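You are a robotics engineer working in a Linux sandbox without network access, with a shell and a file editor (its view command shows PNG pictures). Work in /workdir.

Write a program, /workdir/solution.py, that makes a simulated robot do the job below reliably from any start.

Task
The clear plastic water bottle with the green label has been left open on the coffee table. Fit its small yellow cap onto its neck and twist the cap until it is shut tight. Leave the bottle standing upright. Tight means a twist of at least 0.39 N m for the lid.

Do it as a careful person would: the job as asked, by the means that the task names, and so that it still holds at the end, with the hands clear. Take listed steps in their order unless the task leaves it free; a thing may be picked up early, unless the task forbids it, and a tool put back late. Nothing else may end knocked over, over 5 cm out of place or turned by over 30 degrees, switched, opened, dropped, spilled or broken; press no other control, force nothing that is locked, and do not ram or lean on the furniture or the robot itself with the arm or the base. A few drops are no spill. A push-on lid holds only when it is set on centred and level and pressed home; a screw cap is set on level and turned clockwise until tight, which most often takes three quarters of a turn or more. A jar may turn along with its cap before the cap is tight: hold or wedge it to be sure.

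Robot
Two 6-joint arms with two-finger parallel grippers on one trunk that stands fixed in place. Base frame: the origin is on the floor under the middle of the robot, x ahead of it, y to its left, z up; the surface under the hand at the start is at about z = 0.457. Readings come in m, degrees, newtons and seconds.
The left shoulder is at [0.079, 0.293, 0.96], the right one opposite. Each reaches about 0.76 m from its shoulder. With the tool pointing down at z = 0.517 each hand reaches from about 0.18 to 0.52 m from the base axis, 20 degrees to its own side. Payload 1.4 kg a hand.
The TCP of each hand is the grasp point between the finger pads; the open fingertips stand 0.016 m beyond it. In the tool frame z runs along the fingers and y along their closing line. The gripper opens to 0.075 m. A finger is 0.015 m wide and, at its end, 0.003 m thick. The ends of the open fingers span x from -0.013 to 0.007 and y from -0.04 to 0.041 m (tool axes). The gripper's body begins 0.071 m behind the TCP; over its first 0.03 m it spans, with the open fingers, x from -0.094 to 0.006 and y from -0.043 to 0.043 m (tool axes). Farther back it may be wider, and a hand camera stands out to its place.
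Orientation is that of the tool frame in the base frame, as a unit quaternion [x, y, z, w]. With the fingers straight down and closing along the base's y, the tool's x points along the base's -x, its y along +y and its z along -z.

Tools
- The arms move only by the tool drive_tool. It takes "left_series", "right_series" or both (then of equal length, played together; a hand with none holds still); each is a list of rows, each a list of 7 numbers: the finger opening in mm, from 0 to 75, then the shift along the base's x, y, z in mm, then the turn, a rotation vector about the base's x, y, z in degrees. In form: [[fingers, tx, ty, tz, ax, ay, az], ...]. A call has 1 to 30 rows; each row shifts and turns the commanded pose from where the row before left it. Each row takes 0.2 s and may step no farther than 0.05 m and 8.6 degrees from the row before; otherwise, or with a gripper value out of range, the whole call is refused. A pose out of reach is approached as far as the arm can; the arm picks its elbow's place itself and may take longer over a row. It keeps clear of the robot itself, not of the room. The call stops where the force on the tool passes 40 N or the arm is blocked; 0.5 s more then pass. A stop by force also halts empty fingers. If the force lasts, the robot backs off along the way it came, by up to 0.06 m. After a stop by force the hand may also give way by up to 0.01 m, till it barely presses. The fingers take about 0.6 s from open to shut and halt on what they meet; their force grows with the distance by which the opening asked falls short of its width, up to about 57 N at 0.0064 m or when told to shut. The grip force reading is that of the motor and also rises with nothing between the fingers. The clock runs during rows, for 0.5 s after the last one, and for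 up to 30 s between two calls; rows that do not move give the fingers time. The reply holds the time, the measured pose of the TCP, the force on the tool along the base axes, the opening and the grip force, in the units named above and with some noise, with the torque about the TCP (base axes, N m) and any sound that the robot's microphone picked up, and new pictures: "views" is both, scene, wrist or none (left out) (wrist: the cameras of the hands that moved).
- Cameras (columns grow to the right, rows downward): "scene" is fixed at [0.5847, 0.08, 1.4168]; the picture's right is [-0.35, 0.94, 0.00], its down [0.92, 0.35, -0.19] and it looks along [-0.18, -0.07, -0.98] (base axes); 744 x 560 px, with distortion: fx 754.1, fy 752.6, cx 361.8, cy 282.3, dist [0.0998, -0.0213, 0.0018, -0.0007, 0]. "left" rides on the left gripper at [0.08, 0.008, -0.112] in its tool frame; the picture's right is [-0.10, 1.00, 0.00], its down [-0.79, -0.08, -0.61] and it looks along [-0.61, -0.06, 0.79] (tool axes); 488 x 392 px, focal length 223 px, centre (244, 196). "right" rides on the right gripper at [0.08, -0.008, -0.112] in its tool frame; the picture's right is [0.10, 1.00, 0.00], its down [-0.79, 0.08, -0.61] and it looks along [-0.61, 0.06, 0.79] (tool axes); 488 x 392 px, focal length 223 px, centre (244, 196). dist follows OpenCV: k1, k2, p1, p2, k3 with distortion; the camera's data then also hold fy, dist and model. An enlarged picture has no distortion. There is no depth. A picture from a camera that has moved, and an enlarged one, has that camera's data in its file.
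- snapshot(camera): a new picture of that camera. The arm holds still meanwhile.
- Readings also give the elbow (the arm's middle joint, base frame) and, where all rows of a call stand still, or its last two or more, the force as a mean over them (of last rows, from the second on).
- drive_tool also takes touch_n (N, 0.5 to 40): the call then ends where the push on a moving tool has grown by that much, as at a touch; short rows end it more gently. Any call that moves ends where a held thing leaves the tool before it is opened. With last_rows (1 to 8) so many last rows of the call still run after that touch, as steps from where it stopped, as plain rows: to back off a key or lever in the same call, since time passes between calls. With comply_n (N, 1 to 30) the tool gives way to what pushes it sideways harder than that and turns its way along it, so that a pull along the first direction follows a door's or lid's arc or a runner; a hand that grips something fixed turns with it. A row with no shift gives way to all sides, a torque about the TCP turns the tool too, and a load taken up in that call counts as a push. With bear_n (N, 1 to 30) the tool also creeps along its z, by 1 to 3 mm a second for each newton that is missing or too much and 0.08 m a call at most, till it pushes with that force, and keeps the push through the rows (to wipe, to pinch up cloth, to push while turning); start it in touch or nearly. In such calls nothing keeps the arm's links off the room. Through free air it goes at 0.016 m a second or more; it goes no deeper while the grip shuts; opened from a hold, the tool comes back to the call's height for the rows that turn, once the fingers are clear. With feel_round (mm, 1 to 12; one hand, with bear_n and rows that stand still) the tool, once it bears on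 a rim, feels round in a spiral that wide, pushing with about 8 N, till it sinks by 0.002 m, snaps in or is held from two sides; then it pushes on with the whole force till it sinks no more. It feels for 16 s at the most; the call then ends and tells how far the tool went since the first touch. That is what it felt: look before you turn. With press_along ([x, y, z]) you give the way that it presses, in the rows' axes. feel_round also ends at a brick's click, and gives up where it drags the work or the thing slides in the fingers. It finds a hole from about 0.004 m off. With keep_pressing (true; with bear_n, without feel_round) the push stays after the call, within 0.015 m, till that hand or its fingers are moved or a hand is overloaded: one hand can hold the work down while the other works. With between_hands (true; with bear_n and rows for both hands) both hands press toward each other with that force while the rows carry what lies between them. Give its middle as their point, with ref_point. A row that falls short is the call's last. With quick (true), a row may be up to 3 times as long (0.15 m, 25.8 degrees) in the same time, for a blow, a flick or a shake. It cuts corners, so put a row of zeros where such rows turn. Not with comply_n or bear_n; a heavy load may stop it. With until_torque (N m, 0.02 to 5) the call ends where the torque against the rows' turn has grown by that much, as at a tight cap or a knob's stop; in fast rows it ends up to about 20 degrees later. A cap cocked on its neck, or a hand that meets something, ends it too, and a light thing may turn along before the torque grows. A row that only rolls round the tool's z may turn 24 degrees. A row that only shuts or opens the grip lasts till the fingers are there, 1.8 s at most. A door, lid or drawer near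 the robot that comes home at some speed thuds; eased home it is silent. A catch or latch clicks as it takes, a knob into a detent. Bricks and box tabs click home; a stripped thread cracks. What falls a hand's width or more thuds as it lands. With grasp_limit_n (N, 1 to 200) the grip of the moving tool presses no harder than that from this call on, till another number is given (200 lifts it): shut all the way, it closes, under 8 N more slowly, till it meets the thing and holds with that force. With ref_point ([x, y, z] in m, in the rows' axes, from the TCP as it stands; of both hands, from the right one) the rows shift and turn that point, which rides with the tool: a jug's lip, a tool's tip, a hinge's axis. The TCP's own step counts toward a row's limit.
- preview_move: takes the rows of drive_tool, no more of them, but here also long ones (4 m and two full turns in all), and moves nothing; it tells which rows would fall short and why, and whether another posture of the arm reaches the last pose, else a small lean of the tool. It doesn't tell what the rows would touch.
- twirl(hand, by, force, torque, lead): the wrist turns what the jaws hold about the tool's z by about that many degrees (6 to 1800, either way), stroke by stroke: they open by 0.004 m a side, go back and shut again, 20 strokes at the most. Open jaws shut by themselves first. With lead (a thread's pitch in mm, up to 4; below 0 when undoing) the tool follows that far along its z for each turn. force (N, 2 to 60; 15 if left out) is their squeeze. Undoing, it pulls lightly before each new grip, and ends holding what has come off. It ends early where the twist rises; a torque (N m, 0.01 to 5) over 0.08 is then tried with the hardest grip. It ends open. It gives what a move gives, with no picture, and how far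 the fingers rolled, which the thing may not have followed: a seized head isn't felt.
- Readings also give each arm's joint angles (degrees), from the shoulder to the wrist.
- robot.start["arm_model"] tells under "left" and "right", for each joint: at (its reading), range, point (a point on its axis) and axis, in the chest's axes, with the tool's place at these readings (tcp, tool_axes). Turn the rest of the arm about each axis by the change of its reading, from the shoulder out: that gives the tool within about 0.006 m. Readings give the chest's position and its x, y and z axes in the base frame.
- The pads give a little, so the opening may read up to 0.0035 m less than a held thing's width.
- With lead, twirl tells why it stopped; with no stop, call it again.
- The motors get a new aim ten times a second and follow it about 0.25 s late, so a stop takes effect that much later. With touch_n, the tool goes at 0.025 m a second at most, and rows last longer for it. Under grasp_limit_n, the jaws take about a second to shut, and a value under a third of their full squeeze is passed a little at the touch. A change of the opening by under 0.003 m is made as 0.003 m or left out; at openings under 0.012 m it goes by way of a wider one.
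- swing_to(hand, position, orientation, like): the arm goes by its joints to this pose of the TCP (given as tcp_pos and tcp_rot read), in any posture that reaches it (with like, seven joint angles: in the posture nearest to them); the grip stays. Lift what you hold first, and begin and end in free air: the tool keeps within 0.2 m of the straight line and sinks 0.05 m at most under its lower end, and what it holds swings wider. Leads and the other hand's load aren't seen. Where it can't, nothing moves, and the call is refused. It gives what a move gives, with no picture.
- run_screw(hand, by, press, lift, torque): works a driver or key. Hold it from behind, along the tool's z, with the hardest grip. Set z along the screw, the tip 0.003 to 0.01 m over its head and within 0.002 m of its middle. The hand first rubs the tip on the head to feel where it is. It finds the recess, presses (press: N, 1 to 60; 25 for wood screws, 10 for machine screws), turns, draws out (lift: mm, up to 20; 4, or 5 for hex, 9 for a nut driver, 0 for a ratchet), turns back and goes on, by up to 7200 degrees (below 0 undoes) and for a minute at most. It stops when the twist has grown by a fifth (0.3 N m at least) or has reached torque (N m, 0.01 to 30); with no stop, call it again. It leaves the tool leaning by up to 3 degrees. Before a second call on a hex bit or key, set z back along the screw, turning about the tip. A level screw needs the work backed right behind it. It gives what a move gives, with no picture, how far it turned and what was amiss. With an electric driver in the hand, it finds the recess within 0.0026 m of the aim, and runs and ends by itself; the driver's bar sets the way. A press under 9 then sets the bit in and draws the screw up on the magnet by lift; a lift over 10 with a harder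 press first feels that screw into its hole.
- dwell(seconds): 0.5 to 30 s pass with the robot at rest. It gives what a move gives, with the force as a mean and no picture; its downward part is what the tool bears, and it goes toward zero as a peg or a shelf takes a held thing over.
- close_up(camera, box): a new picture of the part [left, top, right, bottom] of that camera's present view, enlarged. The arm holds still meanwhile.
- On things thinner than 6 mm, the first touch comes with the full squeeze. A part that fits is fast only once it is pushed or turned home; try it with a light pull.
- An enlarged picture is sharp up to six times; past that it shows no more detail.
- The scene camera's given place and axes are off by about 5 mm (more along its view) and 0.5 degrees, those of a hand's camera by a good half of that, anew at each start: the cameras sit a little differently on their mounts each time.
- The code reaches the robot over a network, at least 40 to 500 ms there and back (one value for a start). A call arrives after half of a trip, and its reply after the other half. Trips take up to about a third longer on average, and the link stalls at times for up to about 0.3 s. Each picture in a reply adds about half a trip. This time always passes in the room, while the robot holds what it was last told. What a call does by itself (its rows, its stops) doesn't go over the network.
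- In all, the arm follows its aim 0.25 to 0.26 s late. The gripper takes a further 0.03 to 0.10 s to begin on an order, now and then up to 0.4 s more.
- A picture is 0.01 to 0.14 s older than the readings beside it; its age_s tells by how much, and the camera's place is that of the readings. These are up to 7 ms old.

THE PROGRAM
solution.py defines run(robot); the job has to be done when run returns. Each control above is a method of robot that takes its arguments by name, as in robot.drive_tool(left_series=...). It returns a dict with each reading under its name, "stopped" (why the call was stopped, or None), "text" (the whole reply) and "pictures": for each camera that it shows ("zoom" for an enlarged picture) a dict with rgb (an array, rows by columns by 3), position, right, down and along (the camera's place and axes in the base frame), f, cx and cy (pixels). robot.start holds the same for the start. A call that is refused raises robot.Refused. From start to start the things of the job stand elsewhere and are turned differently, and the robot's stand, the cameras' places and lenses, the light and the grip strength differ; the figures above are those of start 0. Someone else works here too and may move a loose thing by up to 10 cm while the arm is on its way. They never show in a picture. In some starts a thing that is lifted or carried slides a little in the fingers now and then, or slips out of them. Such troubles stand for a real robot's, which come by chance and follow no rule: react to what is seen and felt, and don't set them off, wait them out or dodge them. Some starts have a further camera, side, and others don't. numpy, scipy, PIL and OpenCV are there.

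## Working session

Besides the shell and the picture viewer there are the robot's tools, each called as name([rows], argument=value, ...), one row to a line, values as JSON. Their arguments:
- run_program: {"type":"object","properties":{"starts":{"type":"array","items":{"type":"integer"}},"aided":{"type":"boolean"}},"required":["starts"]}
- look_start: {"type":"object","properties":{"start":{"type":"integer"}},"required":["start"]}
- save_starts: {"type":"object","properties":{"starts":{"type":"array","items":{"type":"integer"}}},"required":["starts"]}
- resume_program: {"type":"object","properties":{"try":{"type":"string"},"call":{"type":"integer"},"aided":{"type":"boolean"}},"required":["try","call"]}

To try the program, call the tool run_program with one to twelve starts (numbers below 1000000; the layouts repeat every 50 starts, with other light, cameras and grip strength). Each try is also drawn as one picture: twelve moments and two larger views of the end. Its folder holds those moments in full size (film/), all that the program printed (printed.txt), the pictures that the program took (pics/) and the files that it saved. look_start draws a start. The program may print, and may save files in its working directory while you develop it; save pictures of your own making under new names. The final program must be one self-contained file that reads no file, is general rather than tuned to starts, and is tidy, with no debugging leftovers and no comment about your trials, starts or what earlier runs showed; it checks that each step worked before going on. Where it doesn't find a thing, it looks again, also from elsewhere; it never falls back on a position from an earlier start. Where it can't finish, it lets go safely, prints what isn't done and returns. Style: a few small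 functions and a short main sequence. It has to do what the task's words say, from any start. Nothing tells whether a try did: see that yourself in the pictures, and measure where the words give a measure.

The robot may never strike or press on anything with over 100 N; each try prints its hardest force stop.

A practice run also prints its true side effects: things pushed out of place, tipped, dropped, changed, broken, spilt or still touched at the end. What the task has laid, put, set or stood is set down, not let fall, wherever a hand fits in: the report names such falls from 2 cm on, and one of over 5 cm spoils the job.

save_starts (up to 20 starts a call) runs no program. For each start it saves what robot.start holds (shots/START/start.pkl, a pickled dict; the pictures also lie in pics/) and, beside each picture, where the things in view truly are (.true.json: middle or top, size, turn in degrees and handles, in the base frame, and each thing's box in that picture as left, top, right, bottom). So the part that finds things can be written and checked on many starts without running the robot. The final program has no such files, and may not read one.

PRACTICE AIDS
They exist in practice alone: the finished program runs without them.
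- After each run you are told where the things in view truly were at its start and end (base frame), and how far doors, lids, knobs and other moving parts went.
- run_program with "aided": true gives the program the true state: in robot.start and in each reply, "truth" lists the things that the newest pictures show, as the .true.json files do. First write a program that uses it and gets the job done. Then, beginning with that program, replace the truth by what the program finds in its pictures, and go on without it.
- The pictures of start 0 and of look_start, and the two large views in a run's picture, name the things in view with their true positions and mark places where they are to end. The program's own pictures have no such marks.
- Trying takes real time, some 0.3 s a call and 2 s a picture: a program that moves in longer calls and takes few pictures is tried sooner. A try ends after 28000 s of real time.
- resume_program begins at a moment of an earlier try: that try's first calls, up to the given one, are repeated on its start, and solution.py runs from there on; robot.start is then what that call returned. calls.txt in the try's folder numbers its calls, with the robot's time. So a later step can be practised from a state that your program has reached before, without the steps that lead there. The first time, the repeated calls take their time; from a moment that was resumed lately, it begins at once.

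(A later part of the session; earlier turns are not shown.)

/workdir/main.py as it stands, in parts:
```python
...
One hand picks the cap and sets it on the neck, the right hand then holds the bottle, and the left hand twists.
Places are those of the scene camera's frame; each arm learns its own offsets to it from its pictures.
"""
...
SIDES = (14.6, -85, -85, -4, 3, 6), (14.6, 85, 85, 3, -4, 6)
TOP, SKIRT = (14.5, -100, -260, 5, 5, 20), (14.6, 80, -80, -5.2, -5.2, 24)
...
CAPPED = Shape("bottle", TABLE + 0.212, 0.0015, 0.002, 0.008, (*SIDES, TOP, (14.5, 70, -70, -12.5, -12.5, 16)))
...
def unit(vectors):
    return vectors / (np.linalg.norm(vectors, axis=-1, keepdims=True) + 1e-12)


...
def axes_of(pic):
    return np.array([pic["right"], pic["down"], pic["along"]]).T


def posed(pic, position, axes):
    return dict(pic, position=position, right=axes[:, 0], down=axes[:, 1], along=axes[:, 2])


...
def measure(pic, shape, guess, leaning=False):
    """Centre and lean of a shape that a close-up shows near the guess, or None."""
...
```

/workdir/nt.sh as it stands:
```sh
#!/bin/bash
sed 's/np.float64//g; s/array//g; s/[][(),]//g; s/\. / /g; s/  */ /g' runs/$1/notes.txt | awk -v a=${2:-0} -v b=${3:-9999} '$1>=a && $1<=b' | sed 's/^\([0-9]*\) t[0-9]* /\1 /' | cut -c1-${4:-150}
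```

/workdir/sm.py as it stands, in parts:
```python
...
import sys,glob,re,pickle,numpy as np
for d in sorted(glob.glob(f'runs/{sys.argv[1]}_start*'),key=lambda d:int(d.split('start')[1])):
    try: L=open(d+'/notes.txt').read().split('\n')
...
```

```bash
cd /workdir && cat lay.py && python3 lay.py 2>&1 | head -40; cat exp2.py; python3 sm.py 025 700; ls runs | tail -12
```

```text
import pickle, json, glob, numpy as np
def layout(s):
    th={}
    for f in glob.glob(f'shots/{s}/pics/*.true.json'):
        for t in json.load(open(f))['things']: th[t['name']]=t
    b=np.array(th['water bottle']['centre'][:2]); l=th.get('lid'); c=np.array(th['cologne pump']['handles'][0][:2])
    l=np.array(l['centre'][:2]) if l else {0:np.array([.587,-.049])}.get(s)
    return b,l,c,th
if __name__=='__main__':
  for s in range(30):
    b,l,c,th=layout(s)
    pol=lambda v:'%.3f@%4d'%(np.hypot(*v),np.degrees(np.arctan2(v[1],v[0])))
    print(s,'b',b,'l',l,'c',c,'c-b',pol(c-b),'b-l',pol(b-l) if l is not None else '', 'Lrad',pol(b-[.06,.3]),'Rrad',pol(b-[.06,-.3]), th.get('lemon cologne bottle',{}).get('yaw'))
0 b [0.564 0.136] l [ 0.587 -0.049] c [0.46 0.29] c-b 0.186@ 124 b-l 0.186@  97 Lrad 0.530@ -18 Rrad 0.666@  40 -135.0
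1 b [0.479 0.114] l [ 0.552 -0.014] c [0.424 0.325] c-b 0.218@ 104 b-l 0.147@ 119 Lrad 0.458@ -23 Rrad 0.589@  44 -135.0
2 b [0.503 0.125] l [ 0.516 -0.049] c [0.389 0.29 ] c-b 0.201@ 124 b-l 0.174@  94 Lrad 0.476@ -21 Rrad 0.614@  43 -135.0
3 b [0.593 0.05 ] l [ 0.587 -0.049] c [0.46 0.29] c-b 0.274@ 118 b-l 0.099@  86 Lrad 0.589@ -25 Rrad 0.638@  33 -135.0
4 b [0.452 0.05 ] l None c [0.424 0.325] c-b 0.276@  95 b-l  Lrad 0.465@ -32 Rrad 0.526@  41 -135.0
5 b [0.576 0.066] l [ 0.516 -0.049] c [0.389 0.29 ] c-b 0.292@ 129 b-l 0.130@  62 Lrad 0.567@ -24 Rrad 0.633@  35 -135.0
6 b [ 0.26  -0.047] l [ 0.481 -0.085] c [0.354 0.255] c-b 0.316@  72 b-l 0.224@ 170 Lrad 0.401@ -60 Rrad 0.323@  51 -135.0
7 b [0.484 0.142] l None c [0.424 0.325] c-b 0.193@ 108 b-l  Lrad 0.452@ -20 Rrad 0.612@  46 -135.0
8 b [0.287 0.003] l [ 0.516 -0.049] c [0.389 0.29 ] c-b 0.305@  70 b-l 0.235@ 167 Lrad 0.374@ -52 Rrad 0.379@  53 -135.0
9 b [0.325 0.035] l [0.516 0.021] c [0.389 0.361] c-b 0.332@  78 b-l 0.192@ 175 Lrad 0.375@ -45 Rrad 0.427@  51 -135.0
10 b [0.417 0.004] l [ 0.481 -0.085] c [0.354 0.255] c-b 0.259@ 104 b-l 0.110@ 125 Lrad 0.464@ -39 Rrad 0.469@  40 -135.0
11 b [0.358 0.024] l [ 0.481 -0.014] c [0.354 0.325] c-b 0.301@  90 b-l 0.129@ 162 Lrad 0.406@ -42 Rrad 0.440@  47 -135.0
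12 b [0.398 0.197] l [ 0.53 -0.1 ] c [0.68 0.23] c-b 0.284@   6 b-l 0.325@ 113 Lrad 0.353@ -16 Rrad 0.601@  55 None
13 b [0.391 0.12 ] l [ 0.48 -0.15] c [0.63 0.18] c-b 0.246@  14 b-l 0.284@ 108 Lrad 0.377@ -28 Rrad 0.535@  51 180.0
14 b [0.47  0.207] l None c [0.389 0.361] c-b 0.174@ 117 b-l  Lrad 0.420@ -12 Rrad 0.652@  51 -135.0
15 b [0.317 0.058] l [ 0.481 -0.014] c [0.354 0.325] c-b 0.270@  82 b-l 0.179@ 156 Lrad 0.353@ -43 Rrad 0.441@  54 -135.0
16 b [ 0.332 -0.018] l [ 0.516 -0.049] c [0.389 0.29 ] c-b 0.313@  79 b-l 0.187@ 170 Lrad 0.418@ -49 Rrad 0.392@  46 -135.0
17 b [0.506 0.016] l [ 0.516 -0.12 ] c [0.389 0.219] c-b 0.234@ 119 b-l 0.136@  94 Lrad 0.529@ -32 Rrad 0.547@  35 -135.0
18 b [0.356 0.084] l [0.516 0.021] c [0.389 0.361] c-b 0.279@  83 b-l 0.172@ 158 Lrad 0.366@ -36 Rrad 0.485@  52 -135.0
19 b [ 0.364 -0.035] l [ 0.481 -0.085] c [0.354 0.255] c-b 0.290@  91 b-l 0.127@ 156 Lrad 0.452@ -47 Rrad 0.403@  41 -135.0
20 b [ 0.279 -0.013] l [ 0.481 -0.085] c [0.354 0.255] c-b 0.278@  74 b-l 0.214@ 160 Lrad 0.382@ -55 Rrad 0.361@  52 -135.0
21 b [0.45  0.091] l None c [0.389 0.29 ] c-b 0.208@ 107 b-l  Lrad 0.442@ -28 Rrad 0.552@  45 -135.0
22 b [0.369 0.1  ] l [ 0.516 -0.049] c [0.389 0.29 ] c-b 0.191@  83 b-l 0.209@ 134 Lrad 0.368@ -32 Rrad 0.505@  52 -135.0
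23 b [0.351 0.153] l [ 0.552 -0.014] c [0.424 0.325] c-b 0.187@  67 b-l 0.261@ 140 Lrad 0.326@ -26 Rrad 0.538@  57 -135.0
24 b [0.316 0.002] l [ 0.516 -0.12 ] c [0.389 0.219] c-b 0.229@  71 b-l 0.234@ 148 Lrad 0.393@ -49 Rrad 0.396@  49 -135.0
25 b [0.269 0.069] l [0.516 0.021] c [0.389 0.361] c-b 0.316@  67 b-l 0.252@ 169 Lrad 0.312@ -47 Rrad 0.424@  60 -135.0
26 b [ 0.372 -0.064] l [ 0.516 -0.12 ] c [0.389 0.219] c-b 0.284@  86 b-l 0.155@ 158 Lrad 0.479@ -49 Rrad 0.391@  37 -135.0
27 b [0.467 0.215] l [ 0.552 -0.014] c [0.424 0.325] c-b 0.118@ 111 b-l 0.244@ 110 Lrad 0.416@ -11 Rrad 0.656@  51 -135.0
28 b [ 0.46  -0.071] l [ 0.552 -0.085] c [0.424 0.255] c-b 0.328@  96 b-l 0.093@ 171 Lrad 0.546@ -42 Rrad 0.461@  29 -135.0
29 b [0.32  0.173] l [ 0.516 -0.049] c [0.389 0.29 ] c-b 0.136@  59 b-l 0.296@ 131 Lrad 0.289@ -26 Rrad 0.540@  61 -135.0

def run(robot):
    np.set_printoptions(suppress=True,linewidth=200,precision=1,sign=' ')
    job=Job(robot); h=job.left; job.right.park(); f=open('map.txt','w')
    def trace(label):
        out=[]
        for k in range(5):
            out.append('%5.1f'%(1000*(h.reading[0]-h.aim[0])[2]))
            lag=h.joint_turns(*h.aim)
            if k==0: l0=lag
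            h.read(robot.dwell(seconds=0.5))
        print('%8s'%label,' '.join(out),'lag',l0[1:4],lag[1:4],file=f)
    for p,hd,tilt in ((np.array([.60,.04,.72]),25,30),(np.array([.45,.1,.72]),40,10)):
        h.move(p,attitude(hd,tilt)); trace('arrive')
        for dz,step in ((-26,.008),(-3,.008),(-3,.008),(3,.008),(3,.008),(3,.008),(3,.008),(3,.008),(20,.035),(-3,.008),(-3,.008),(-3,.008),(-3,.008),(-3,.008),(-20,.008),(30,.035),(-26,.035)):
            h.nudge(dz/1000*UP,step); trace('%d'%dz)
    f.close()
3: [t314 588 57 667 t0 t0 turned 267] SU4 PI11 c(20 25 48) T:at its end (1 is at the shoulder) 0.004@37 SE46 !58 the cap is out of sight! WI58 SU60 SE71 hT CH92 HO93 MA107 c(10 30 24.7 100) TI113 WF8:.12/.14 WF8:-.01/.03 STOP160:stopped in row 9 (left hand): the force on the tool passed i !160 stopped in row 9 (left hand): the force on the too! WI160 SU166 HO172 c(4 32.8 78 0.6) MA192 c(23 30 24.4 100) TI201 T:would meet the other arm 0.003@214 T:['the right forearm leant on something, up to 7 N']@222 WT11:.51/.56 T:['the right forearm leant on something, up to 4 N']@253 WT5:.54/.62 WI258 WI269
5: [t256 576 67 667 t0 t0 turned 266] SU4 PI11 SE21 hF hT CH65 HO66 MA79 c(6 30 36.2 120) TI83 WF10:-.04/-.07 WF11:-.14/-.11 WT8:.44/.50 WT2:.49/.55 WI146 WI157
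6: [t260 370 18 667 t0 t0 turned 267] SU4 T:would meet the robot's body 0.008@8 PI11 SE21 c(4.5 96.4) hT CH47 HO48 c(3.3 95.5 72 0.6) MA72 c(294 0 42.9 130) CARRY c(133 0 48.6 95) CARRY c(16 45 -15.9 60) TI111 !114 the bottle is no longer where it was! WI114 SU119 HO128 MA150 c(26 45 -15.9 60) CARRY TI167 WF12:-.00/.00 WT15:.56/.59 WT2:.56/.60 WI215 WI226
20: [t232 359 17 667 t0 t0 turned 263] SU4 PI11 SE21 c(3 82.5) hT CH44 HO45 T:at its end (1 is at the shoulder) 0.004@61 MA62 c(178 0 44.7 95) CARRY c(53 0 50.5 95) CARRY TI102 WF13:.04/.12 T:would meet the other arm 0.02@124 WT14:.56/.71 WT2:.60/.77 WI154 WI165
25: [t183 317 64 667 t0 t0 turned 264] SU4 T:would meet the robot's body 0.011@8 PI11 SE21 c(3 90.6) hT CH44 HO45 MA56 c(101 0 51.5 95) CARRY TI72 WF13:.16/.10 WT12:.57/.72 WT2:.52/.68 WI119 WI132
26: [t199 372 -63 667 t0 t0 turned 262] SU4 PI11 SE21 hT CH41 HO42 MA53 c(8 0 51.6 95) TI58 WF8:.07/.05 WF8:.08/.06 WT11:.60/.63 WT2:.53/.71 WI116 WI127
020_start6
021_start6
022_start6
023_start20
024_start6
025_start20
025_start25
025_start26
025_start3
025_start5
025_start6
026_start25
```

```bash
cd /workdir && ./nt.sh 025_start20 45 112 200; echo; ./nt.sh 025_start3 93 125 200
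```

```text
45 rel 1.0 0.1 13.5 L -0.0 -0.9 T 0.0 0.0 13.0 t0/0 N 0.4 0.8 -0.5 lag -1.7 q 80 82
45 happ 13.9
45 HOLD_BOTTLE | lid 279 -13 670 y-70 t0 bot 279 -13 563 y138 t0
46 choose right 0.3 97.8 78 0.6
48 settle right 292.8 -113.5 564.8 miss -2 1 0 sag -0 -0.1 -0.1 0.4 -0.3 -0.3
49 fingers -1.2 0.3 2.6 q0.72
49 grain None
50 measure bottle ok 276.5 -12.6 670.6 d -1.9 4.7 1.6 lean -0 0 q0.76 l0.94 | lid 279 -13 670 y-70 t0 bot 279 -13 563 y138 t0
52 settle right 285.3 -63.5 566 miss 3 1 0 -2 0 -1 sag 0.1 -0.1 -0.1 -0.1 0.2 0.2
53 settle right 280.2 -33.7 564.9 miss -1 0 0 sag 0.2 -0.1 -0.1 -0.1 0.1 0.2
61 TEXT 'right hand out of reach approached as far as the arm can: row 1 row 1: joint 4 at its end 1 is at the shoulder; short by 0.004 m and 1.0 degrees'
61 settle right 273.3 -8.3 560.5 miss -2 2 1 3 2 4 2 2 3 2 2 3 1 2 4 3 2 3 2 3 4 2 2 4 sag 0.4 0.4 -0 -0.7 0.3 1.7
62 grip 0 36 right 275.8 -7.2 562.2 lag 2.4 1.1 1.6 F -0.3 0.7 0.9 w 0.0626 32.2
62 MAKE_ROOM | lid 278 -14 670 y-70 t0 bot 278 -13 564 y138 t0
71 choose left 178.0 0 44.7 95 
73 settle right 273.9 -7.4 574.1 miss 10 6 11 2 0 0 sag 0.2 -0.2 0.1 -0.9 -0.1 -0 
77 settle right 312.6 8.3 573.3 miss 11 1 0 5 0 0 4 0 0 0 1 1 sag -0.3 -0.9 -0.3 -0.7 2 -1.5
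85 settle right 314.9 13.2 571.7 miss -6 -4 -10 -7 -3 -10 -4 -5 -10 -4 -4 -9 -3 -4 -9 -3 -4 -9 -3 -4 -9 -3 -4 -9 sag -0 1.5 0.1 2 2 -1.8
85 carry 36.4 16.5 0 | lid 318 0 670 y-70 t1 bot 319 0 564 y138 t1
94 choose left 53.0 0 50.5 95 
99 settle right 311.8 11.4 580.7 miss 1 5 11 4 5 10 3 5 10 6 3 7 3 2 3 sag -0 -1.5 -0.2 -1.7 -2 -0.7
100 settle right 351.5 30.7 586.2 miss 0 -1 -3 sag -0.1 -1.4 -0.3 -1.2 -1.9 -0.9
101 settle right 350.6 30.4 574.1 miss 1 -1 -2 sag -0.1 -1.1 -0.5 -1.6 -1.2 -0.6
101 carry 36.4 16.5 0 | lid 350 16 670 y-68 t1 bot 351 18 564 y140 t1
102 choose left 0.0 10 36 160.
102 TIGHTEN | lid 351 17 670 y-68 t1 bot 352 19 564 y140 t1
104 fingers -0.4 0.1 -0.9 q0.82
104 grain 2.1 2.1 -2.6 0.6 -0.1 0.1 sd 0.8 0.7 0.7
105 measure bottle ok 351.3 8.4 664.7 d 3 0.1 -4.3 lean 0 0 q0.77 l0.95 | lid 351 17 670 y-68 t1 bot 352 19 564 y140 t1
106 settle left 350.4 8.5 693.9 miss -1 -1 1 sag 0.1 -0.1 0.1 0.1 -0.1 0.2
107 measure bottle ok 350.7 7.4 667.4 d 1.2 -0.2 -1.6 lean 0 0 q0.68 l0.96 | lid 351 17 670 y-68 t1 bot 352 19 564 y140 t1
108 settle left 349.6 7.9 668.8 miss 1 0 0 sag 0.1 0 0.1 -0.1 -0.1 0.1
109 grip 0 48 left 350.1 7.6 668.6 lag 1 0.6 3.9 F -0.9 1.3 2.0 w 0.0302 45.5

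93 rel -0.0 -0.0 13.8 L 0.2 0.3 T 0.0 0.0 13.0 t0/0 N 0.4 0.3 0.6 lag -13.9 q 90 86
93 happ 13.8
93 HOLD_BOTTLE | lid 593 50 670 y-115 t0 bot 593 50 563 y-73 t0
97 choose right 1.7 47.9 78 0.6
99 settle right 531.3 -26.7 563.9 miss -2 -1 1 sag -0.1 -0.5 -1 0.4 0.2 0.2
100 fingers -0.1 0 0.1 q0.63
100 grain None
101 measure bottle ok 598.6 51.6 673.7 d 3.7 5.5 4.7 lean -0 -0 q0.74 l0.87 | lid 593 50 670 y-115 t0 bot 593 50 563 y-73 t0
103 settle right 562.8 10.8 565.9 miss -1 0 -1 -1 0 -1 sag 0.1 -0.2 -1.4 0.7 0.5 0.3
105 settle right 582.8 33.3 564.7 miss 1 -2 -1 -1 0 0 sag -0 0.2 -1.9 0.8 0.3 0.3
106 settle right 600.4 53.5 565.7 miss 1 0 -1 sag -0 0.7 -2 1.5 0.4 0.4
107 grip 0 36 right 599.8 54.5 565.9 lag -4.1 -1.7 -0.6 F 4.3 2.2 1.2 w 0.0638 31.3
107 MAKE_ROOM | lid 595 49 670 y-115 t1 bot 594 50 564 y-73 t1
113 choose left 10.0 30 24.7 100 
113 TIGHTEN | lid 595 49 670 y-115 t0 bot 594 50 564 y-73 t0
115 fingers -0.7 0.3 -1.4 q0.85
115 grain -0.1 2.5 4.9 1.1 1.2 0.7 sd 1.3 1.3 1 
116 measure bottle ok 598.4 40.9 668.3 d 0.5 0.7 -0.7 lean -0 -0 q0.72 l0.98 | lid 594 49 670 y-115 t0 bot 594 50 564 y-73 t0
117 settle left 598.4 41.2 693.4 miss 0 0 1 sag -0 0.2 -0 0.2 0 0.1
118 measure bottle ok 600.6 39.4 667.8 d 2.2 -1.5 -0.5 lean 0 -0 q0.50 l0.98 | lid 594 49 670 y-115 t0 bot 594 50 564 y-73 t0
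123 settle left 599.9 40.1 667.9 miss 3 -2 13 1 -2 4 2 -2 3 -8 3 -2 1 -1 1 sag 0 -0.3 -0.1 -0.1 0 -0 
124 grip 0 48 left 600.7 38.2 667.8 lag -1.8 0.6 -7.4 F -5.2 3.2 0.6 w 0.0305 53.1
```

```bash
cd /workdir && for d in runs/01[5-9]_start* runs/025_start*; do [ -f $d/notes.txt ] && echo -n "$(basename $d): " && grep ' rel ' $d/notes.txt | head -7 | sed 's/.*lag \([-0-9.]*\).*/\1/' | tr '\n' ' ' && echo; done 2>/dev/null | head -50
```

```text
015_start22:        
016_start22: 1.0 2.0 2.8 4.2 4.8 3.9 4.5 
017_start22: 1.7 2.7 2.6 2.8 2.1 4.2 2.8 
017_start7: -0.5 5.0 6.3 8.4 7.5 9.1 8.7 
018_start0: -0.4 4.8 3.4 5.9 5.2 5.1 7.4 
018_start22: 1.2 2.6 3.3 3.9 4.3 4.2 4.8 
018_start6: -0.0 -0.0 -0.0 0.0 0.0 -0.1 -0.1 
018_start7: -0.7 3.4 3.1 3.8 3.9 2.4 -6.5 
025_start20: 1.5 0.4 -0.1 0.1 1.3 1.0 -1.7 
025_start25: 1.9 1.8 1.9 2.5 3.6 2.7 -4.1 
025_start26: 1.8 1.8 0.7 1.9 2.8 1.7 -3.3 
025_start3: -4.7 0.8 -6.0 0.7 1.3 -3.9 -2.4 
025_start5: 3.5 4.4 4.4 4.5 9.0 9.7 9.8 
025_start6: 0.0 0.6 0.0 -0.2 1.2 0.3 -3.7 
```

```bash
cd /workdir && ./nt.sh 025_start3 11 60 220; python3 - <<'E'
import pickle,numpy as np
s=pickle.load(open('shots/3/start.pkl','rb'))
for k,v in s['arm_model']['right'].items(): print(k,np.round(np.array(v,float),3).tolist())
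E
```

```text
11 measure cap ok 592.7 -53.1 455 d 2.7 -0.1 -8.5 lean 0 0 q0.85 l1.00 | lid 587 -49 463 y-135 t0 bot 593 50 563 y-73 t0
11 PICK_CAP | lid 587 -49 463 y-135 t0 bot 593 50 563 y-73 t0
29 choose right 20.0 25 48.
32 grain 0.7 -8.2 3.5 0.3 0.7 1.8 sd 0.8 0.9 0.7
33 measure cap ok 590.9 -52.9 459.4 d 2.8 3 -4.1 lean -0 0 q0.78 l0.98 | lid 587 -49 463 y-135 t0 bot 593 50 563 y-73 t0
35 settle right 591.3 -51.9 485.1 miss -5 0 -3 0 -1 0 sag -0 0.5 0.3 -0.3 -0.2 -0.3
36 measure cap ok 589 -49.5 460.8 d -1.8 3.5 1.4 lean -0 -0 q0.73 l0.95 | lid 587 -49 463 y-135 t0 bot 593 50 563 y-73 t0
37 TEXT 'right hand out of reach approached as far as the arm can: row 5 row 5: joint 2 at its end 1 is at the shoulder; short by 0.004 m and 0.0 degrees'
38 TEXT 'right hand out of reach approached as far as the arm can: row 2 row 2: joint 2 at its end 1 is at the shoulder; short by 0.007 m and 0.0 degrees'
39 TEXT 'right hand out of reach approached as far as the arm can: row 2 row 2: joint 2 at its end 1 is at the shoulder; short by 0.007 m and 0.0 degrees'
40 TEXT 'right hand out of reach approached as far as the arm can: row 2 row 2: joint 2 at its end 1 is at the shoulder; short by 0.005 m and 0.0 degrees'
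41 TEXT 'right hand out of reach approached as far as the arm can: row 4 row 4: joint 2 at its end 1 is at the shoulder; short by 0.004 m and 0.0 degrees'
42 TEXT 'right hand out of reach approached as far as the arm can: row 2 row 2: joint 2 at its end 1 is at the shoulder; short by 0.003 m and 0.0 degrees'
43 TEXT 'right hand out of reach approached as far as the arm can: row 2 row 2: joint 2 at its end 1 is at the shoulder; short by 0.005 m and 0.0 degrees'
44 TEXT 'right hand out of reach approached as far as the arm can: row 2 row 2: joint 2 at its end 1 is at the shoulder; short by 0.004 m and 0.0 degrees'
44 settle right 577.7 -55.3 460.2 miss 3 3 -5 5 2 -4 11 5 4 11 5 4 11 6 5 12 6 4 11 6 5 11 6 5 sag -0 0.5 0.3 -0.3 -0.2 -0.3
45 grip 0 20 right 579.8 -54.1 461.3 lag 2.1 1.1 0.9 F 6.0 1.7 0.0 w 0.03 16.0
46 nudge 0 0 30 right 563.5 -62 473.7 lag -14.2 -6.7 -16.1 F 0.0 0.1 -3.0 w 0.0297 16.4
46 SET_CAP_ON | lid 574 -55 474 y-135 t1 bot 593 50 563 y-73 t0
47 nudge 0 0 273.3 right 570.2 -58.7 746.2 lag -9.8 -4.6 -16.8 F 5.2 1.8 -2.4 w 0.0297 16.1
48 choose right 0.0 33.019
50 grain -0.1 -3.6 -1.9 -0.1 0.3 0.5 sd 1.9 1.5 1.4
51 measure bottle ok 596.7 48.1 654.7 d 3 1.5 -2.3 lean 0 -0 q0.85 l0.87 | lid 596 52 743 y-127 t2 bot 593 50 563 y-73 t0
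54 rel 5.3 1.6 32.5 L 0.6 -7.6 T 6.1 2.0 31.0 t8/0 N -0.1 0.1 1.0 lag -4.7 q 72 89
56 rel 6.4 1.5 33.5 L 0.6 -8.5 T 6.9 1.5 32.0 t9/0 N -0.7 -1.2 0.8 lag 0.8 q 75 86
58 measure cap FAIL 597.3 50.9 680.4 d 12.1 8 -1.9 lean 8.9 8 q0.50 l0.85 | lid 594 53 684 y-126 t9 bot 593 50 563 y-73 t0
58 PRINT close_bottle: the cap is out of sight
58 WITHDRAW | lid 594 53 684 y-126 t9 bot 593 50 563 y-73 t0
59 nudge 0 0 64.7 right 584.9 39.4 734.2 lag -4.7 -2.5 -12.5 F 5.8 3.3 -3.4 w 0.0297 15.6
60 SURVEY | lid 326 -314 829 y-115 t41 bot 593 50 563 y-73 t0
at [19.76, 39.62, 0.0, 84.6, 56.34, 89.66, 19.64]
range [[-148.0, 173.0], [-88.0, 118.0], [0.0, 0.0], [2.0, 175.0], [-88.0, 88.0], [2.0, 178.0], [-118.0, 118.0]]
point [[0.06, -0.3, -0.041], [0.079, -0.293, 0.0], [0.079, -0.293, 0.0], [0.237, -0.236, 0.203], [0.46, -0.156, 0.115], [0.496, -0.143, 0.041], [0.459, -0.157, 0.006]]
axis [[0.0, 0.0, 1.0], [-0.338, 0.941, 0.0], [0.0, 0.0, 0.0], [-0.338, 0.941, 0.0], [-0.338, 0.941, 0.0], [-0.941, -0.338, 0.01], [-0.011, 0.002, -1.0]]
slides [0.0, 0.0, 0.0, 0.0, 0.0, 0.0, 0.0]
tcp [0.413, -0.156, -0.125]
tool_axes [[-1.0, -0.002, 0.011], [-0.002, 1.0, 0.002], [-0.011, 0.002, -1.0]]
```

```bash
cd /workdir && python3 - <<'E'
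import pickle,numpy as np
np.set_printoptions(suppress=True,linewidth=200,precision=1)
for run,a,b in (('025_start3',33,47),('018_start0',28,50)):
    L=pickle.load(open(f'runs/{run}/log.pkl','rb'))
    for i in range(a,b):
        n,kw,o=L[i]
        if n=='drive_tool' and 'right_series' in kw: print(i,np.array(o['right_joint angles']),np.array(o['right_tcp_pos'])*1000,np.sum(kw['right_series'],0)[1:],'OOR' if 'out of reach' in o['text'] else '')
E
./nt.sh 025_start3 13 29 200 | head; python3 - <<'E'
import pickle,numpy as np
L=pickle.load(open('/workdir/runs/025_start3/log.pkl','rb'))
for i in range(12,30):
    n,kw,o=L[i]
    if n=='preview_move': print(i,o['text'][:230].replace('\n',' '))
E
```

```text
34 [ 25.  111.7   0.   36.  -13.4  90.2   0.9] [593.1 -50.7 488.4] [ 20.5   6.5 -57.1  -0.3   0.5  -0.5] 
35 [ 25.3 111.8   0.   36.  -12.8  90.2   0.7] [589.  -49.8 485.6] [-4.9  2.9 -1.9 -0.5  0.5  0.6] 
37 [ 25.5 117.3   0.   27.6  -9.   90.3   0.8] [584.3 -50.2 470.3] [ -1.8   3.  -22.2   0.1  -0.1  -0.2] OOR
38 [ 25.7 116.7   0.   29.5 -10.6  90.6   1.2] [582.1 -49.8 469. ] [ -5.8   0.2 -16.8  -0.2   0.2  -0.3] OOR
39 [ 25.7 117.2   0.   30.6 -12.   90.7   1.2] [575.7 -52.5 461.1] [ -3.1  -1.3 -15.5  -0.2   0.4  -0. ] OOR
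40 [ 25.7 117.1   0.   30.8 -12.1  90.7   1.2] [575.7 -52.5 461.1] [ 3.6  1.  -7.6 -0.3  0.1 -0. ] OOR
41 [ 25.7 116.9   0.   31.6 -13.   90.8   1.1] [575.6 -53.1 460.8] [ 3.6  1.  -7.6 -0.3  0.1 -0. ] OOR
42 [ 25.8 116.8   0.   31.8 -13.1  90.8   1.1] [575.4 -52.9 460.9] [ 3.2  2.5 -7.3  0.3  0.7  0.3] OOR
43 [ 25.7 116.9   0.   31.5 -12.9  90.8   1.1] [575.6 -53.  460.7] [ 3.6  1.8 -7.4  0.3  0.7  0.3] OOR
44 [ 25.7 116.9   0.   31.5 -12.9  90.8   1.1] [575.6 -53.  460.7] [ 3.3  2.3 -7.2  0.1  0.6  0.2] OOR
45 [ 25.8 117.3   0.   31.1 -13.7  90.8   1. ] [577.7 -51.9 461.6] [0. 0. 0. 0. 0. 0.] 
46 [ 25.7 107.4   0.   48.9 -19.1  90.7   1.1] [561.4 -59.7 474.6] [ 0.  0. 30.  0.  0.  0.] 
29 [ 42.3  77.2   0.   60.8 -15.8  92.5   1. ] [557.4 143.  711.8] [-3.  -1.1 -5.   0.   0.   0. ] 
31 [ 42.4  77.2   0.   62.4 -17.5  92.5   1. ] [553.3 141.4 705.3] [-3.4 -2.2 -5.   0.   0.   0. ] 
33 [ 42.5  77.3   0.   62.7 -18.1  92.6   1. ] [553.  141.9 705. ] [-1.5 -0.6 -2.7  0.   0.   0. ] 
35 [ 42.5  77.3   0.   63.4 -18.8  92.6   1. ] [551.1 140.7 702.2] [-1.7 -1.  -2.4  0.   0.   0. ] 
37 [ 42.5  77.3   0.   63.4 -18.8  92.6   1. ] [550.9 140.8 702. ] [-0.8  0.1  0.   0.   0.   0. ] 
39 [ 42.5  77.8   0.   63.4 -19.4  92.6   1. ] [550.2 140.6 698.5] [ 0.  0. -6.  0.  0.  0.] 
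41 [ 42.5  78.    0.   63.3 -19.7  92.6   1. ] [550.7 140.9 697.3] [ 0.9  0.8 -2.   0.   0.   0. ] 
43 [ 42.5  78.6   0.   62.5 -19.7  92.6   1. ] [552.1 142.2 696.9] [ 0.9  0.8 -0.3  0.   0.   0. ] 
45 [ 42.5  79.2   0.   61.7 -19.3  92.6   1. ] [552.3 142.8 694.3] [ 0.9  0.8 -0.3  0.   0.   0. ] 
47 [ 42.6  79.2   0.   61.7 -19.3  92.6   1.1] [552.3 143.  694.4] [0. 0. 0. 0. 0. 0.] 
48 [ 42.5  75.7   0.   64.2 -17.5  92.6   1.1] [549.9 140.5 710.7] [ 0.  0. 30.  0.  0.  0.] 
29 choose right 20.0 25 48.
12 right hand would fall short: row 4 (row 4: joint 2 at its end (1 is at the shoulder); short by 0.018 m and 0.0 degrees; no clear posture reaches the last pose from here)
13 right hand would fall short: row 4 (row 4: joint 2 at its end (1 is at the shoulder); short by 0.022 m and 0.0 degrees; no clear posture reaches the last pose from here)
14 right hand would fall short: row 4 (row 4: joint 2 at its end (1 is at the shoulder); short by 0.021 m and 0.0 degrees; no clear posture reaches the last pose from here)
15 right hand would fall short: row 3, 4 (row 3: joint 2 at its end (1 is at the shoulder); short by 0.012 m and 0.0 degrees; no clear posture reaches the last pose from here)
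16 right hand would fall short: row 3, 4 (row 3: joint 2 at its end (1 is at the shoulder); short by 0.011 m and 0.0 degrees; no clear posture reaches the last pose from here)
17 right hand would fall short: row 3, 4 (row 3: joint 2 at its end (1 is at the shoulder); short by 0.058 m and 0.0 degrees; no clear posture reaches the last pose from here)
18 right hand would fall short: row 4 (row 4: joint 2 at its end (1 is at the shoulder); short by 0.013 m and 0.0 degrees; no clear posture reaches the last pose from here)
19 right hand would fall short: row 2, 3, 4 (row 2: the arm is stretched; short by 0.006 m and 0.0 degrees; no clear posture reaches the last pose from here)
20 right hand would fall short: row 4 (row 4: joint 2 at its end (1 is at the shoulder); short by 0.015 m and 0.0 degrees; no clear posture reaches the last pose from here)
21 right hand would fall short: row 4 (row 4: joint 2 at its end (1 is at the shoulder); short by 0.018 m and 0.0 degrees; no clear posture reaches the last pose from here)
22 right hand would fall short: row 1, 2, 3, 4 (row 1: the arm can't take that pose from this posture; short by 0.016 m and 8.0 degrees; no clear posture reaches the last pose from here)
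23 right hand would fall short: row 4 (row 4: joint 2 at its end (1 is at the shoulder); short by 0.026 m and 0.0 degrees; no clear posture reaches the last pose from here)
24 right hand would fall short: row 3, 4 (row 3: joint 2 at its end (1 is at the shoulder); short by 0.005 m and 0.0 degrees; no clear posture reaches the last pose from here)
25 right hand would fall short: row 3, 4 (row 3: joint 2 at its end (1 is at the shoulder); short by 0.047 m and 0.0 degrees; no clear posture reaches the last pose from here)
26 right hand would fall short: row 3, 4 (row 3: the arm is stretched; short by 0.179 m and 0.0 degrees; no clear posture reaches the last pose from here)
27 right hand would fall short: row 1, 2, 3, 4 (row 1: the arm can't take that pose from this posture; short by 0.015 m and 8.0 degrees; no clear posture reaches the last pose from here)
28 right hand would fall short: row 3, 4 (row 3: the arm is stretched; short by 0.055 m and 0.0 degrees; no clear posture reaches the last pose from here)
29 right hand would fall short: row 3, 4 (row 3: joint 2 at its end (1 is at the shoulder); short by 0.043 m and 0.0 degrees; no clear posture reaches the last pose from here)
```

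```bash
cd /workdir && cat > t6.py <<'E'
import pickle,re,sys,glob,numpy as np
from main import *
np.set_printoptions(suppress=True,linewidth=200,precision=1,sign=' ')
V={'now':CAPPED,'none':CAPPED._replace(strokes=(*SIDES,TOP)),'mid':CAPPED._replace(strokes=(*SIDES,TOP,(14.5,70,-70,-11,-11,16))),
 'few':CAPPED._replace(strokes=(*SIDES,TOP,(14.5,40,-40,-11,-11,5))),
 'long':CAPPED._replace(strokes=((14.6,-85,-85,-5,3,10),(14.6,85,85,3,-5,10),TOP))}
for d in sorted(glob.glob(f'runs/{sys.argv[1]}_start*')):
    L=pickle.load(open(d+'/log.pkl','rb')); on=False; print(d)
    for l in open(d+'/notes.txt'):
        w=l.split()
        if w[2]=='TIGHTEN': on=True
        if w[2]=='WITHDRAW': on=False
        if on and w[2]=='measure':
            pic=L[int(w[0])][2]['pictures']['zoom']; t=re.sub(r'[][(),]',' ',l).split()
            lid=np.array([float(x) for x in t[t.index('lid')+1:t.index('lid')+4]])/1000
            # guess on the ray through the picture's middle, at the lid's height
            H,W=pic['rgb'].shape[:2]; ray=axes_of(pic)@np.array([(W/2-pic['cx'])/pic['f'],(H/2-pic['cy'])/pic['f'],1])
            g=pic['position']+unit(ray)*np.linalg.norm(lid-pic['position'])
            out=[]
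            for k,s in V.items():
                p=measure(pic,s,g)
                out.append('%s %s'%(k,(p[:3]-lid)*1000 if p is not None else None))
            print(' ',w[0],'%.0f'%(lid[2]*1000),' '.join(out))
E
python3 t6.py 025
```

```text
runs/025_start20
  105 670 now [  6.6 -16.9  -0.2] none [  6.9 -16.8  -0.7] mid [  6.2 -17.1   0.4] few [  6.4 -17.    0. ] long [  6.7 -16.9  -0.4]
  107 670 now [  2.3 -17.    2. ] none [  3.1 -16.4   1. ] mid [  2.7 -16.7   1.5] few [  3.  -16.5   1.2] long [  3.  -16.5   1.2]
  127 669 now [  2.5 -16.6   1.8] none [  2.9 -16.3   1.3] mid [  1.  -17.6   3.6] few [  2.6 -16.4   1.6] long [  2.7 -16.4   1.6]
  149 668 now [  3.7 -15.8  -0.6] none [  2.7 -16.2   0.5] mid [  1.9 -16.7   1.5] few [  2.1 -16.5   1.2] long [  2.6 -16.2   0.7]
runs/025_start25
  75 670 now [-0.9  6.  -2.4] none [-0.3  6.3 -3.4] mid [-0.8  6.  -2.6] few [-0.5  6.2 -3.2] long [-0.5  6.2 -3. ]
  77 670 now [ 1.3  5.7 -1.3] none [ 2.   6.1 -2.1] mid [ 1.7  5.9 -1.8] few [ 1.9  6.  -2. ] long [ 1.8  6.  -1.9]
  97 669 now [ 0.9  3.8 -1. ] none [ 1.2  4.  -1.4] mid [ 0.5  3.5 -0.5] few [ 1.1  4.  -1.3] long [ 1.1  4.  -1.2]
  115 668 now [ 2.5  5.2 -2.9] none [ 2.2  5.1 -2.7] mid [ 1.3  4.6 -1.6] few [ 1.9  4.9 -2.3] long [ 2.   5.  -2.4]
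runs/025_start26
  61 670 now [ -8.2 -14.3  -0.5] none [ -8.2 -14.3  -0.6] mid [ -8.5 -14.5   0.3] few [ -8.4 -14.4  -0.1] long [ -8.3 -14.4  -0.2]
  63 670 now [ -8.4 -11.1   0.5] none [ -8.1 -10.7  -0.4] mid [ -8.3 -10.9   0.1] few [ -8.3 -10.8  -0. ] long [ -8.3 -10.9   0. ]
  78 669 now [-5.9 -9.   1.3] none [-5.8 -8.9  0.9] mid [-6.1 -9.2  1.7] few [-6.1 -9.1  1.5] long [-5.9 -9.   1.2]
  93 668 now [-5.8 -9.4  1. ] none [-5.9 -9.4  1.1] mid [-6.  -9.6  1.6] few [-6.  -9.5  1.5] long [-5.9 -9.5  1.3]
  111 667 now [-5.1 -8.8  0.5] none [-5.7 -9.2  1.6] mid [-5.6 -9.3  1.6] few [-5.7 -9.3  1.7] long [-5.8 -9.4  1.8]
runs/025_start3
  116 670 now [ 12.8 -22.9  14.7] none [ 16.3 -22.3  11.7] mid None few [ 15.3 -22.4  12.6] long [ 15.1 -22.4  12.8]
  118 670 now None none None mid None few None long [ 13.6 -19.7  11. ]
  137 669 now [ 13.5 -17.9  12.6] none None mid None few None long None
  159 668 now [ 16.9 -20.7  11.5] none None mid [ 14.9 -21.3  11.9] few None long [ 17.  -20.7  11.5]
  204 668 now [ 12.3 -21.8  12.7] none [ 13.7 -21.4  11.6] mid None few None long [ 12.6 -21.6  12.5]
  213 668 now None none None mid None few None long [  9.2 -15.5  13.5]
  244 667 now [ 10.  -14.8  13. ] none [ 10.7 -14.6  12.8] mid None few None long [ 10.4 -14.7  12.9]
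runs/025_start5
  86 670 now [ 1.7 -6.6 -1.5] none [ 2.9 -5.9 -2.6] mid [ 2.5 -6.1 -2.3] few [ 2.8 -5.9 -2.6] long [ 2.7 -6.  -2.4]
  88 670 now [-1.1 -7.6  0.2] none [ 1.7 -5.8 -1.5] mid [ 1.7 -5.8 -1.5] few [ 1.9 -5.7 -1.6] long [ 1.5 -6.  -1.4]
  106 669 now [ 1.2 -4.5 -1. ] none [ 2.2 -3.8 -1.6] mid [-1.1 -5.9  0.3] few [ 2.3 -3.7 -1.7] long [ 2.  -3.9 -1.4]
  124 668 now [ 2.2 -5.  -2. ] none [ 1.8 -5.2 -1.8] mid [ 0.3 -6.1 -1. ] few [ 1.3 -5.5 -1.6] long [ 1.7 -5.3 -1.7]
  142 667 now [ 3.  -4.9 -1.9] none [ 2.  -5.5 -1.3] mid [ 1.  -6.2 -0.7] few [ 1.3 -5.9 -0.9] long [ 1.8 -5.6 -1.2]
runs/025_start6
  114 670 now [  4.2 -16.8   4.1] none [  4.2 -16.8   4.1] mid [ 16.5 -22.6  -3.3] few [  4.3 -16.8   4.1] long [  3.9 -16.7   4.3]
  170 670 now [  3.5 -10.5   0.4] none [ 4.8 -9.9 -0.9] mid [  2.5 -11.    1.5] few [  4.4 -10.   -0.6] long [  4.6 -10.   -0.7]
  172 670 now [  1.2 -10.2   2. ] none [ 3.6 -9.   0.2] mid None few [ 3.6 -8.9  0.1] long [ 3.5 -9.   0.3]
  190 669 now [  2.7 -10.4   0.1] none [  3.2 -10.1  -0.3] mid [  0.7 -11.5   1.8] few [  2.8 -10.3   0. ] long [  3.1 -10.2  -0.2]
  211 667 now [ 5.1 -9.8 -1. ] none [  3.6 -10.4  -0. ] mid [  3.  -10.7   0.4] few [  3.1 -10.7   0.4] long [  3.5 -10.5   0.1]
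```

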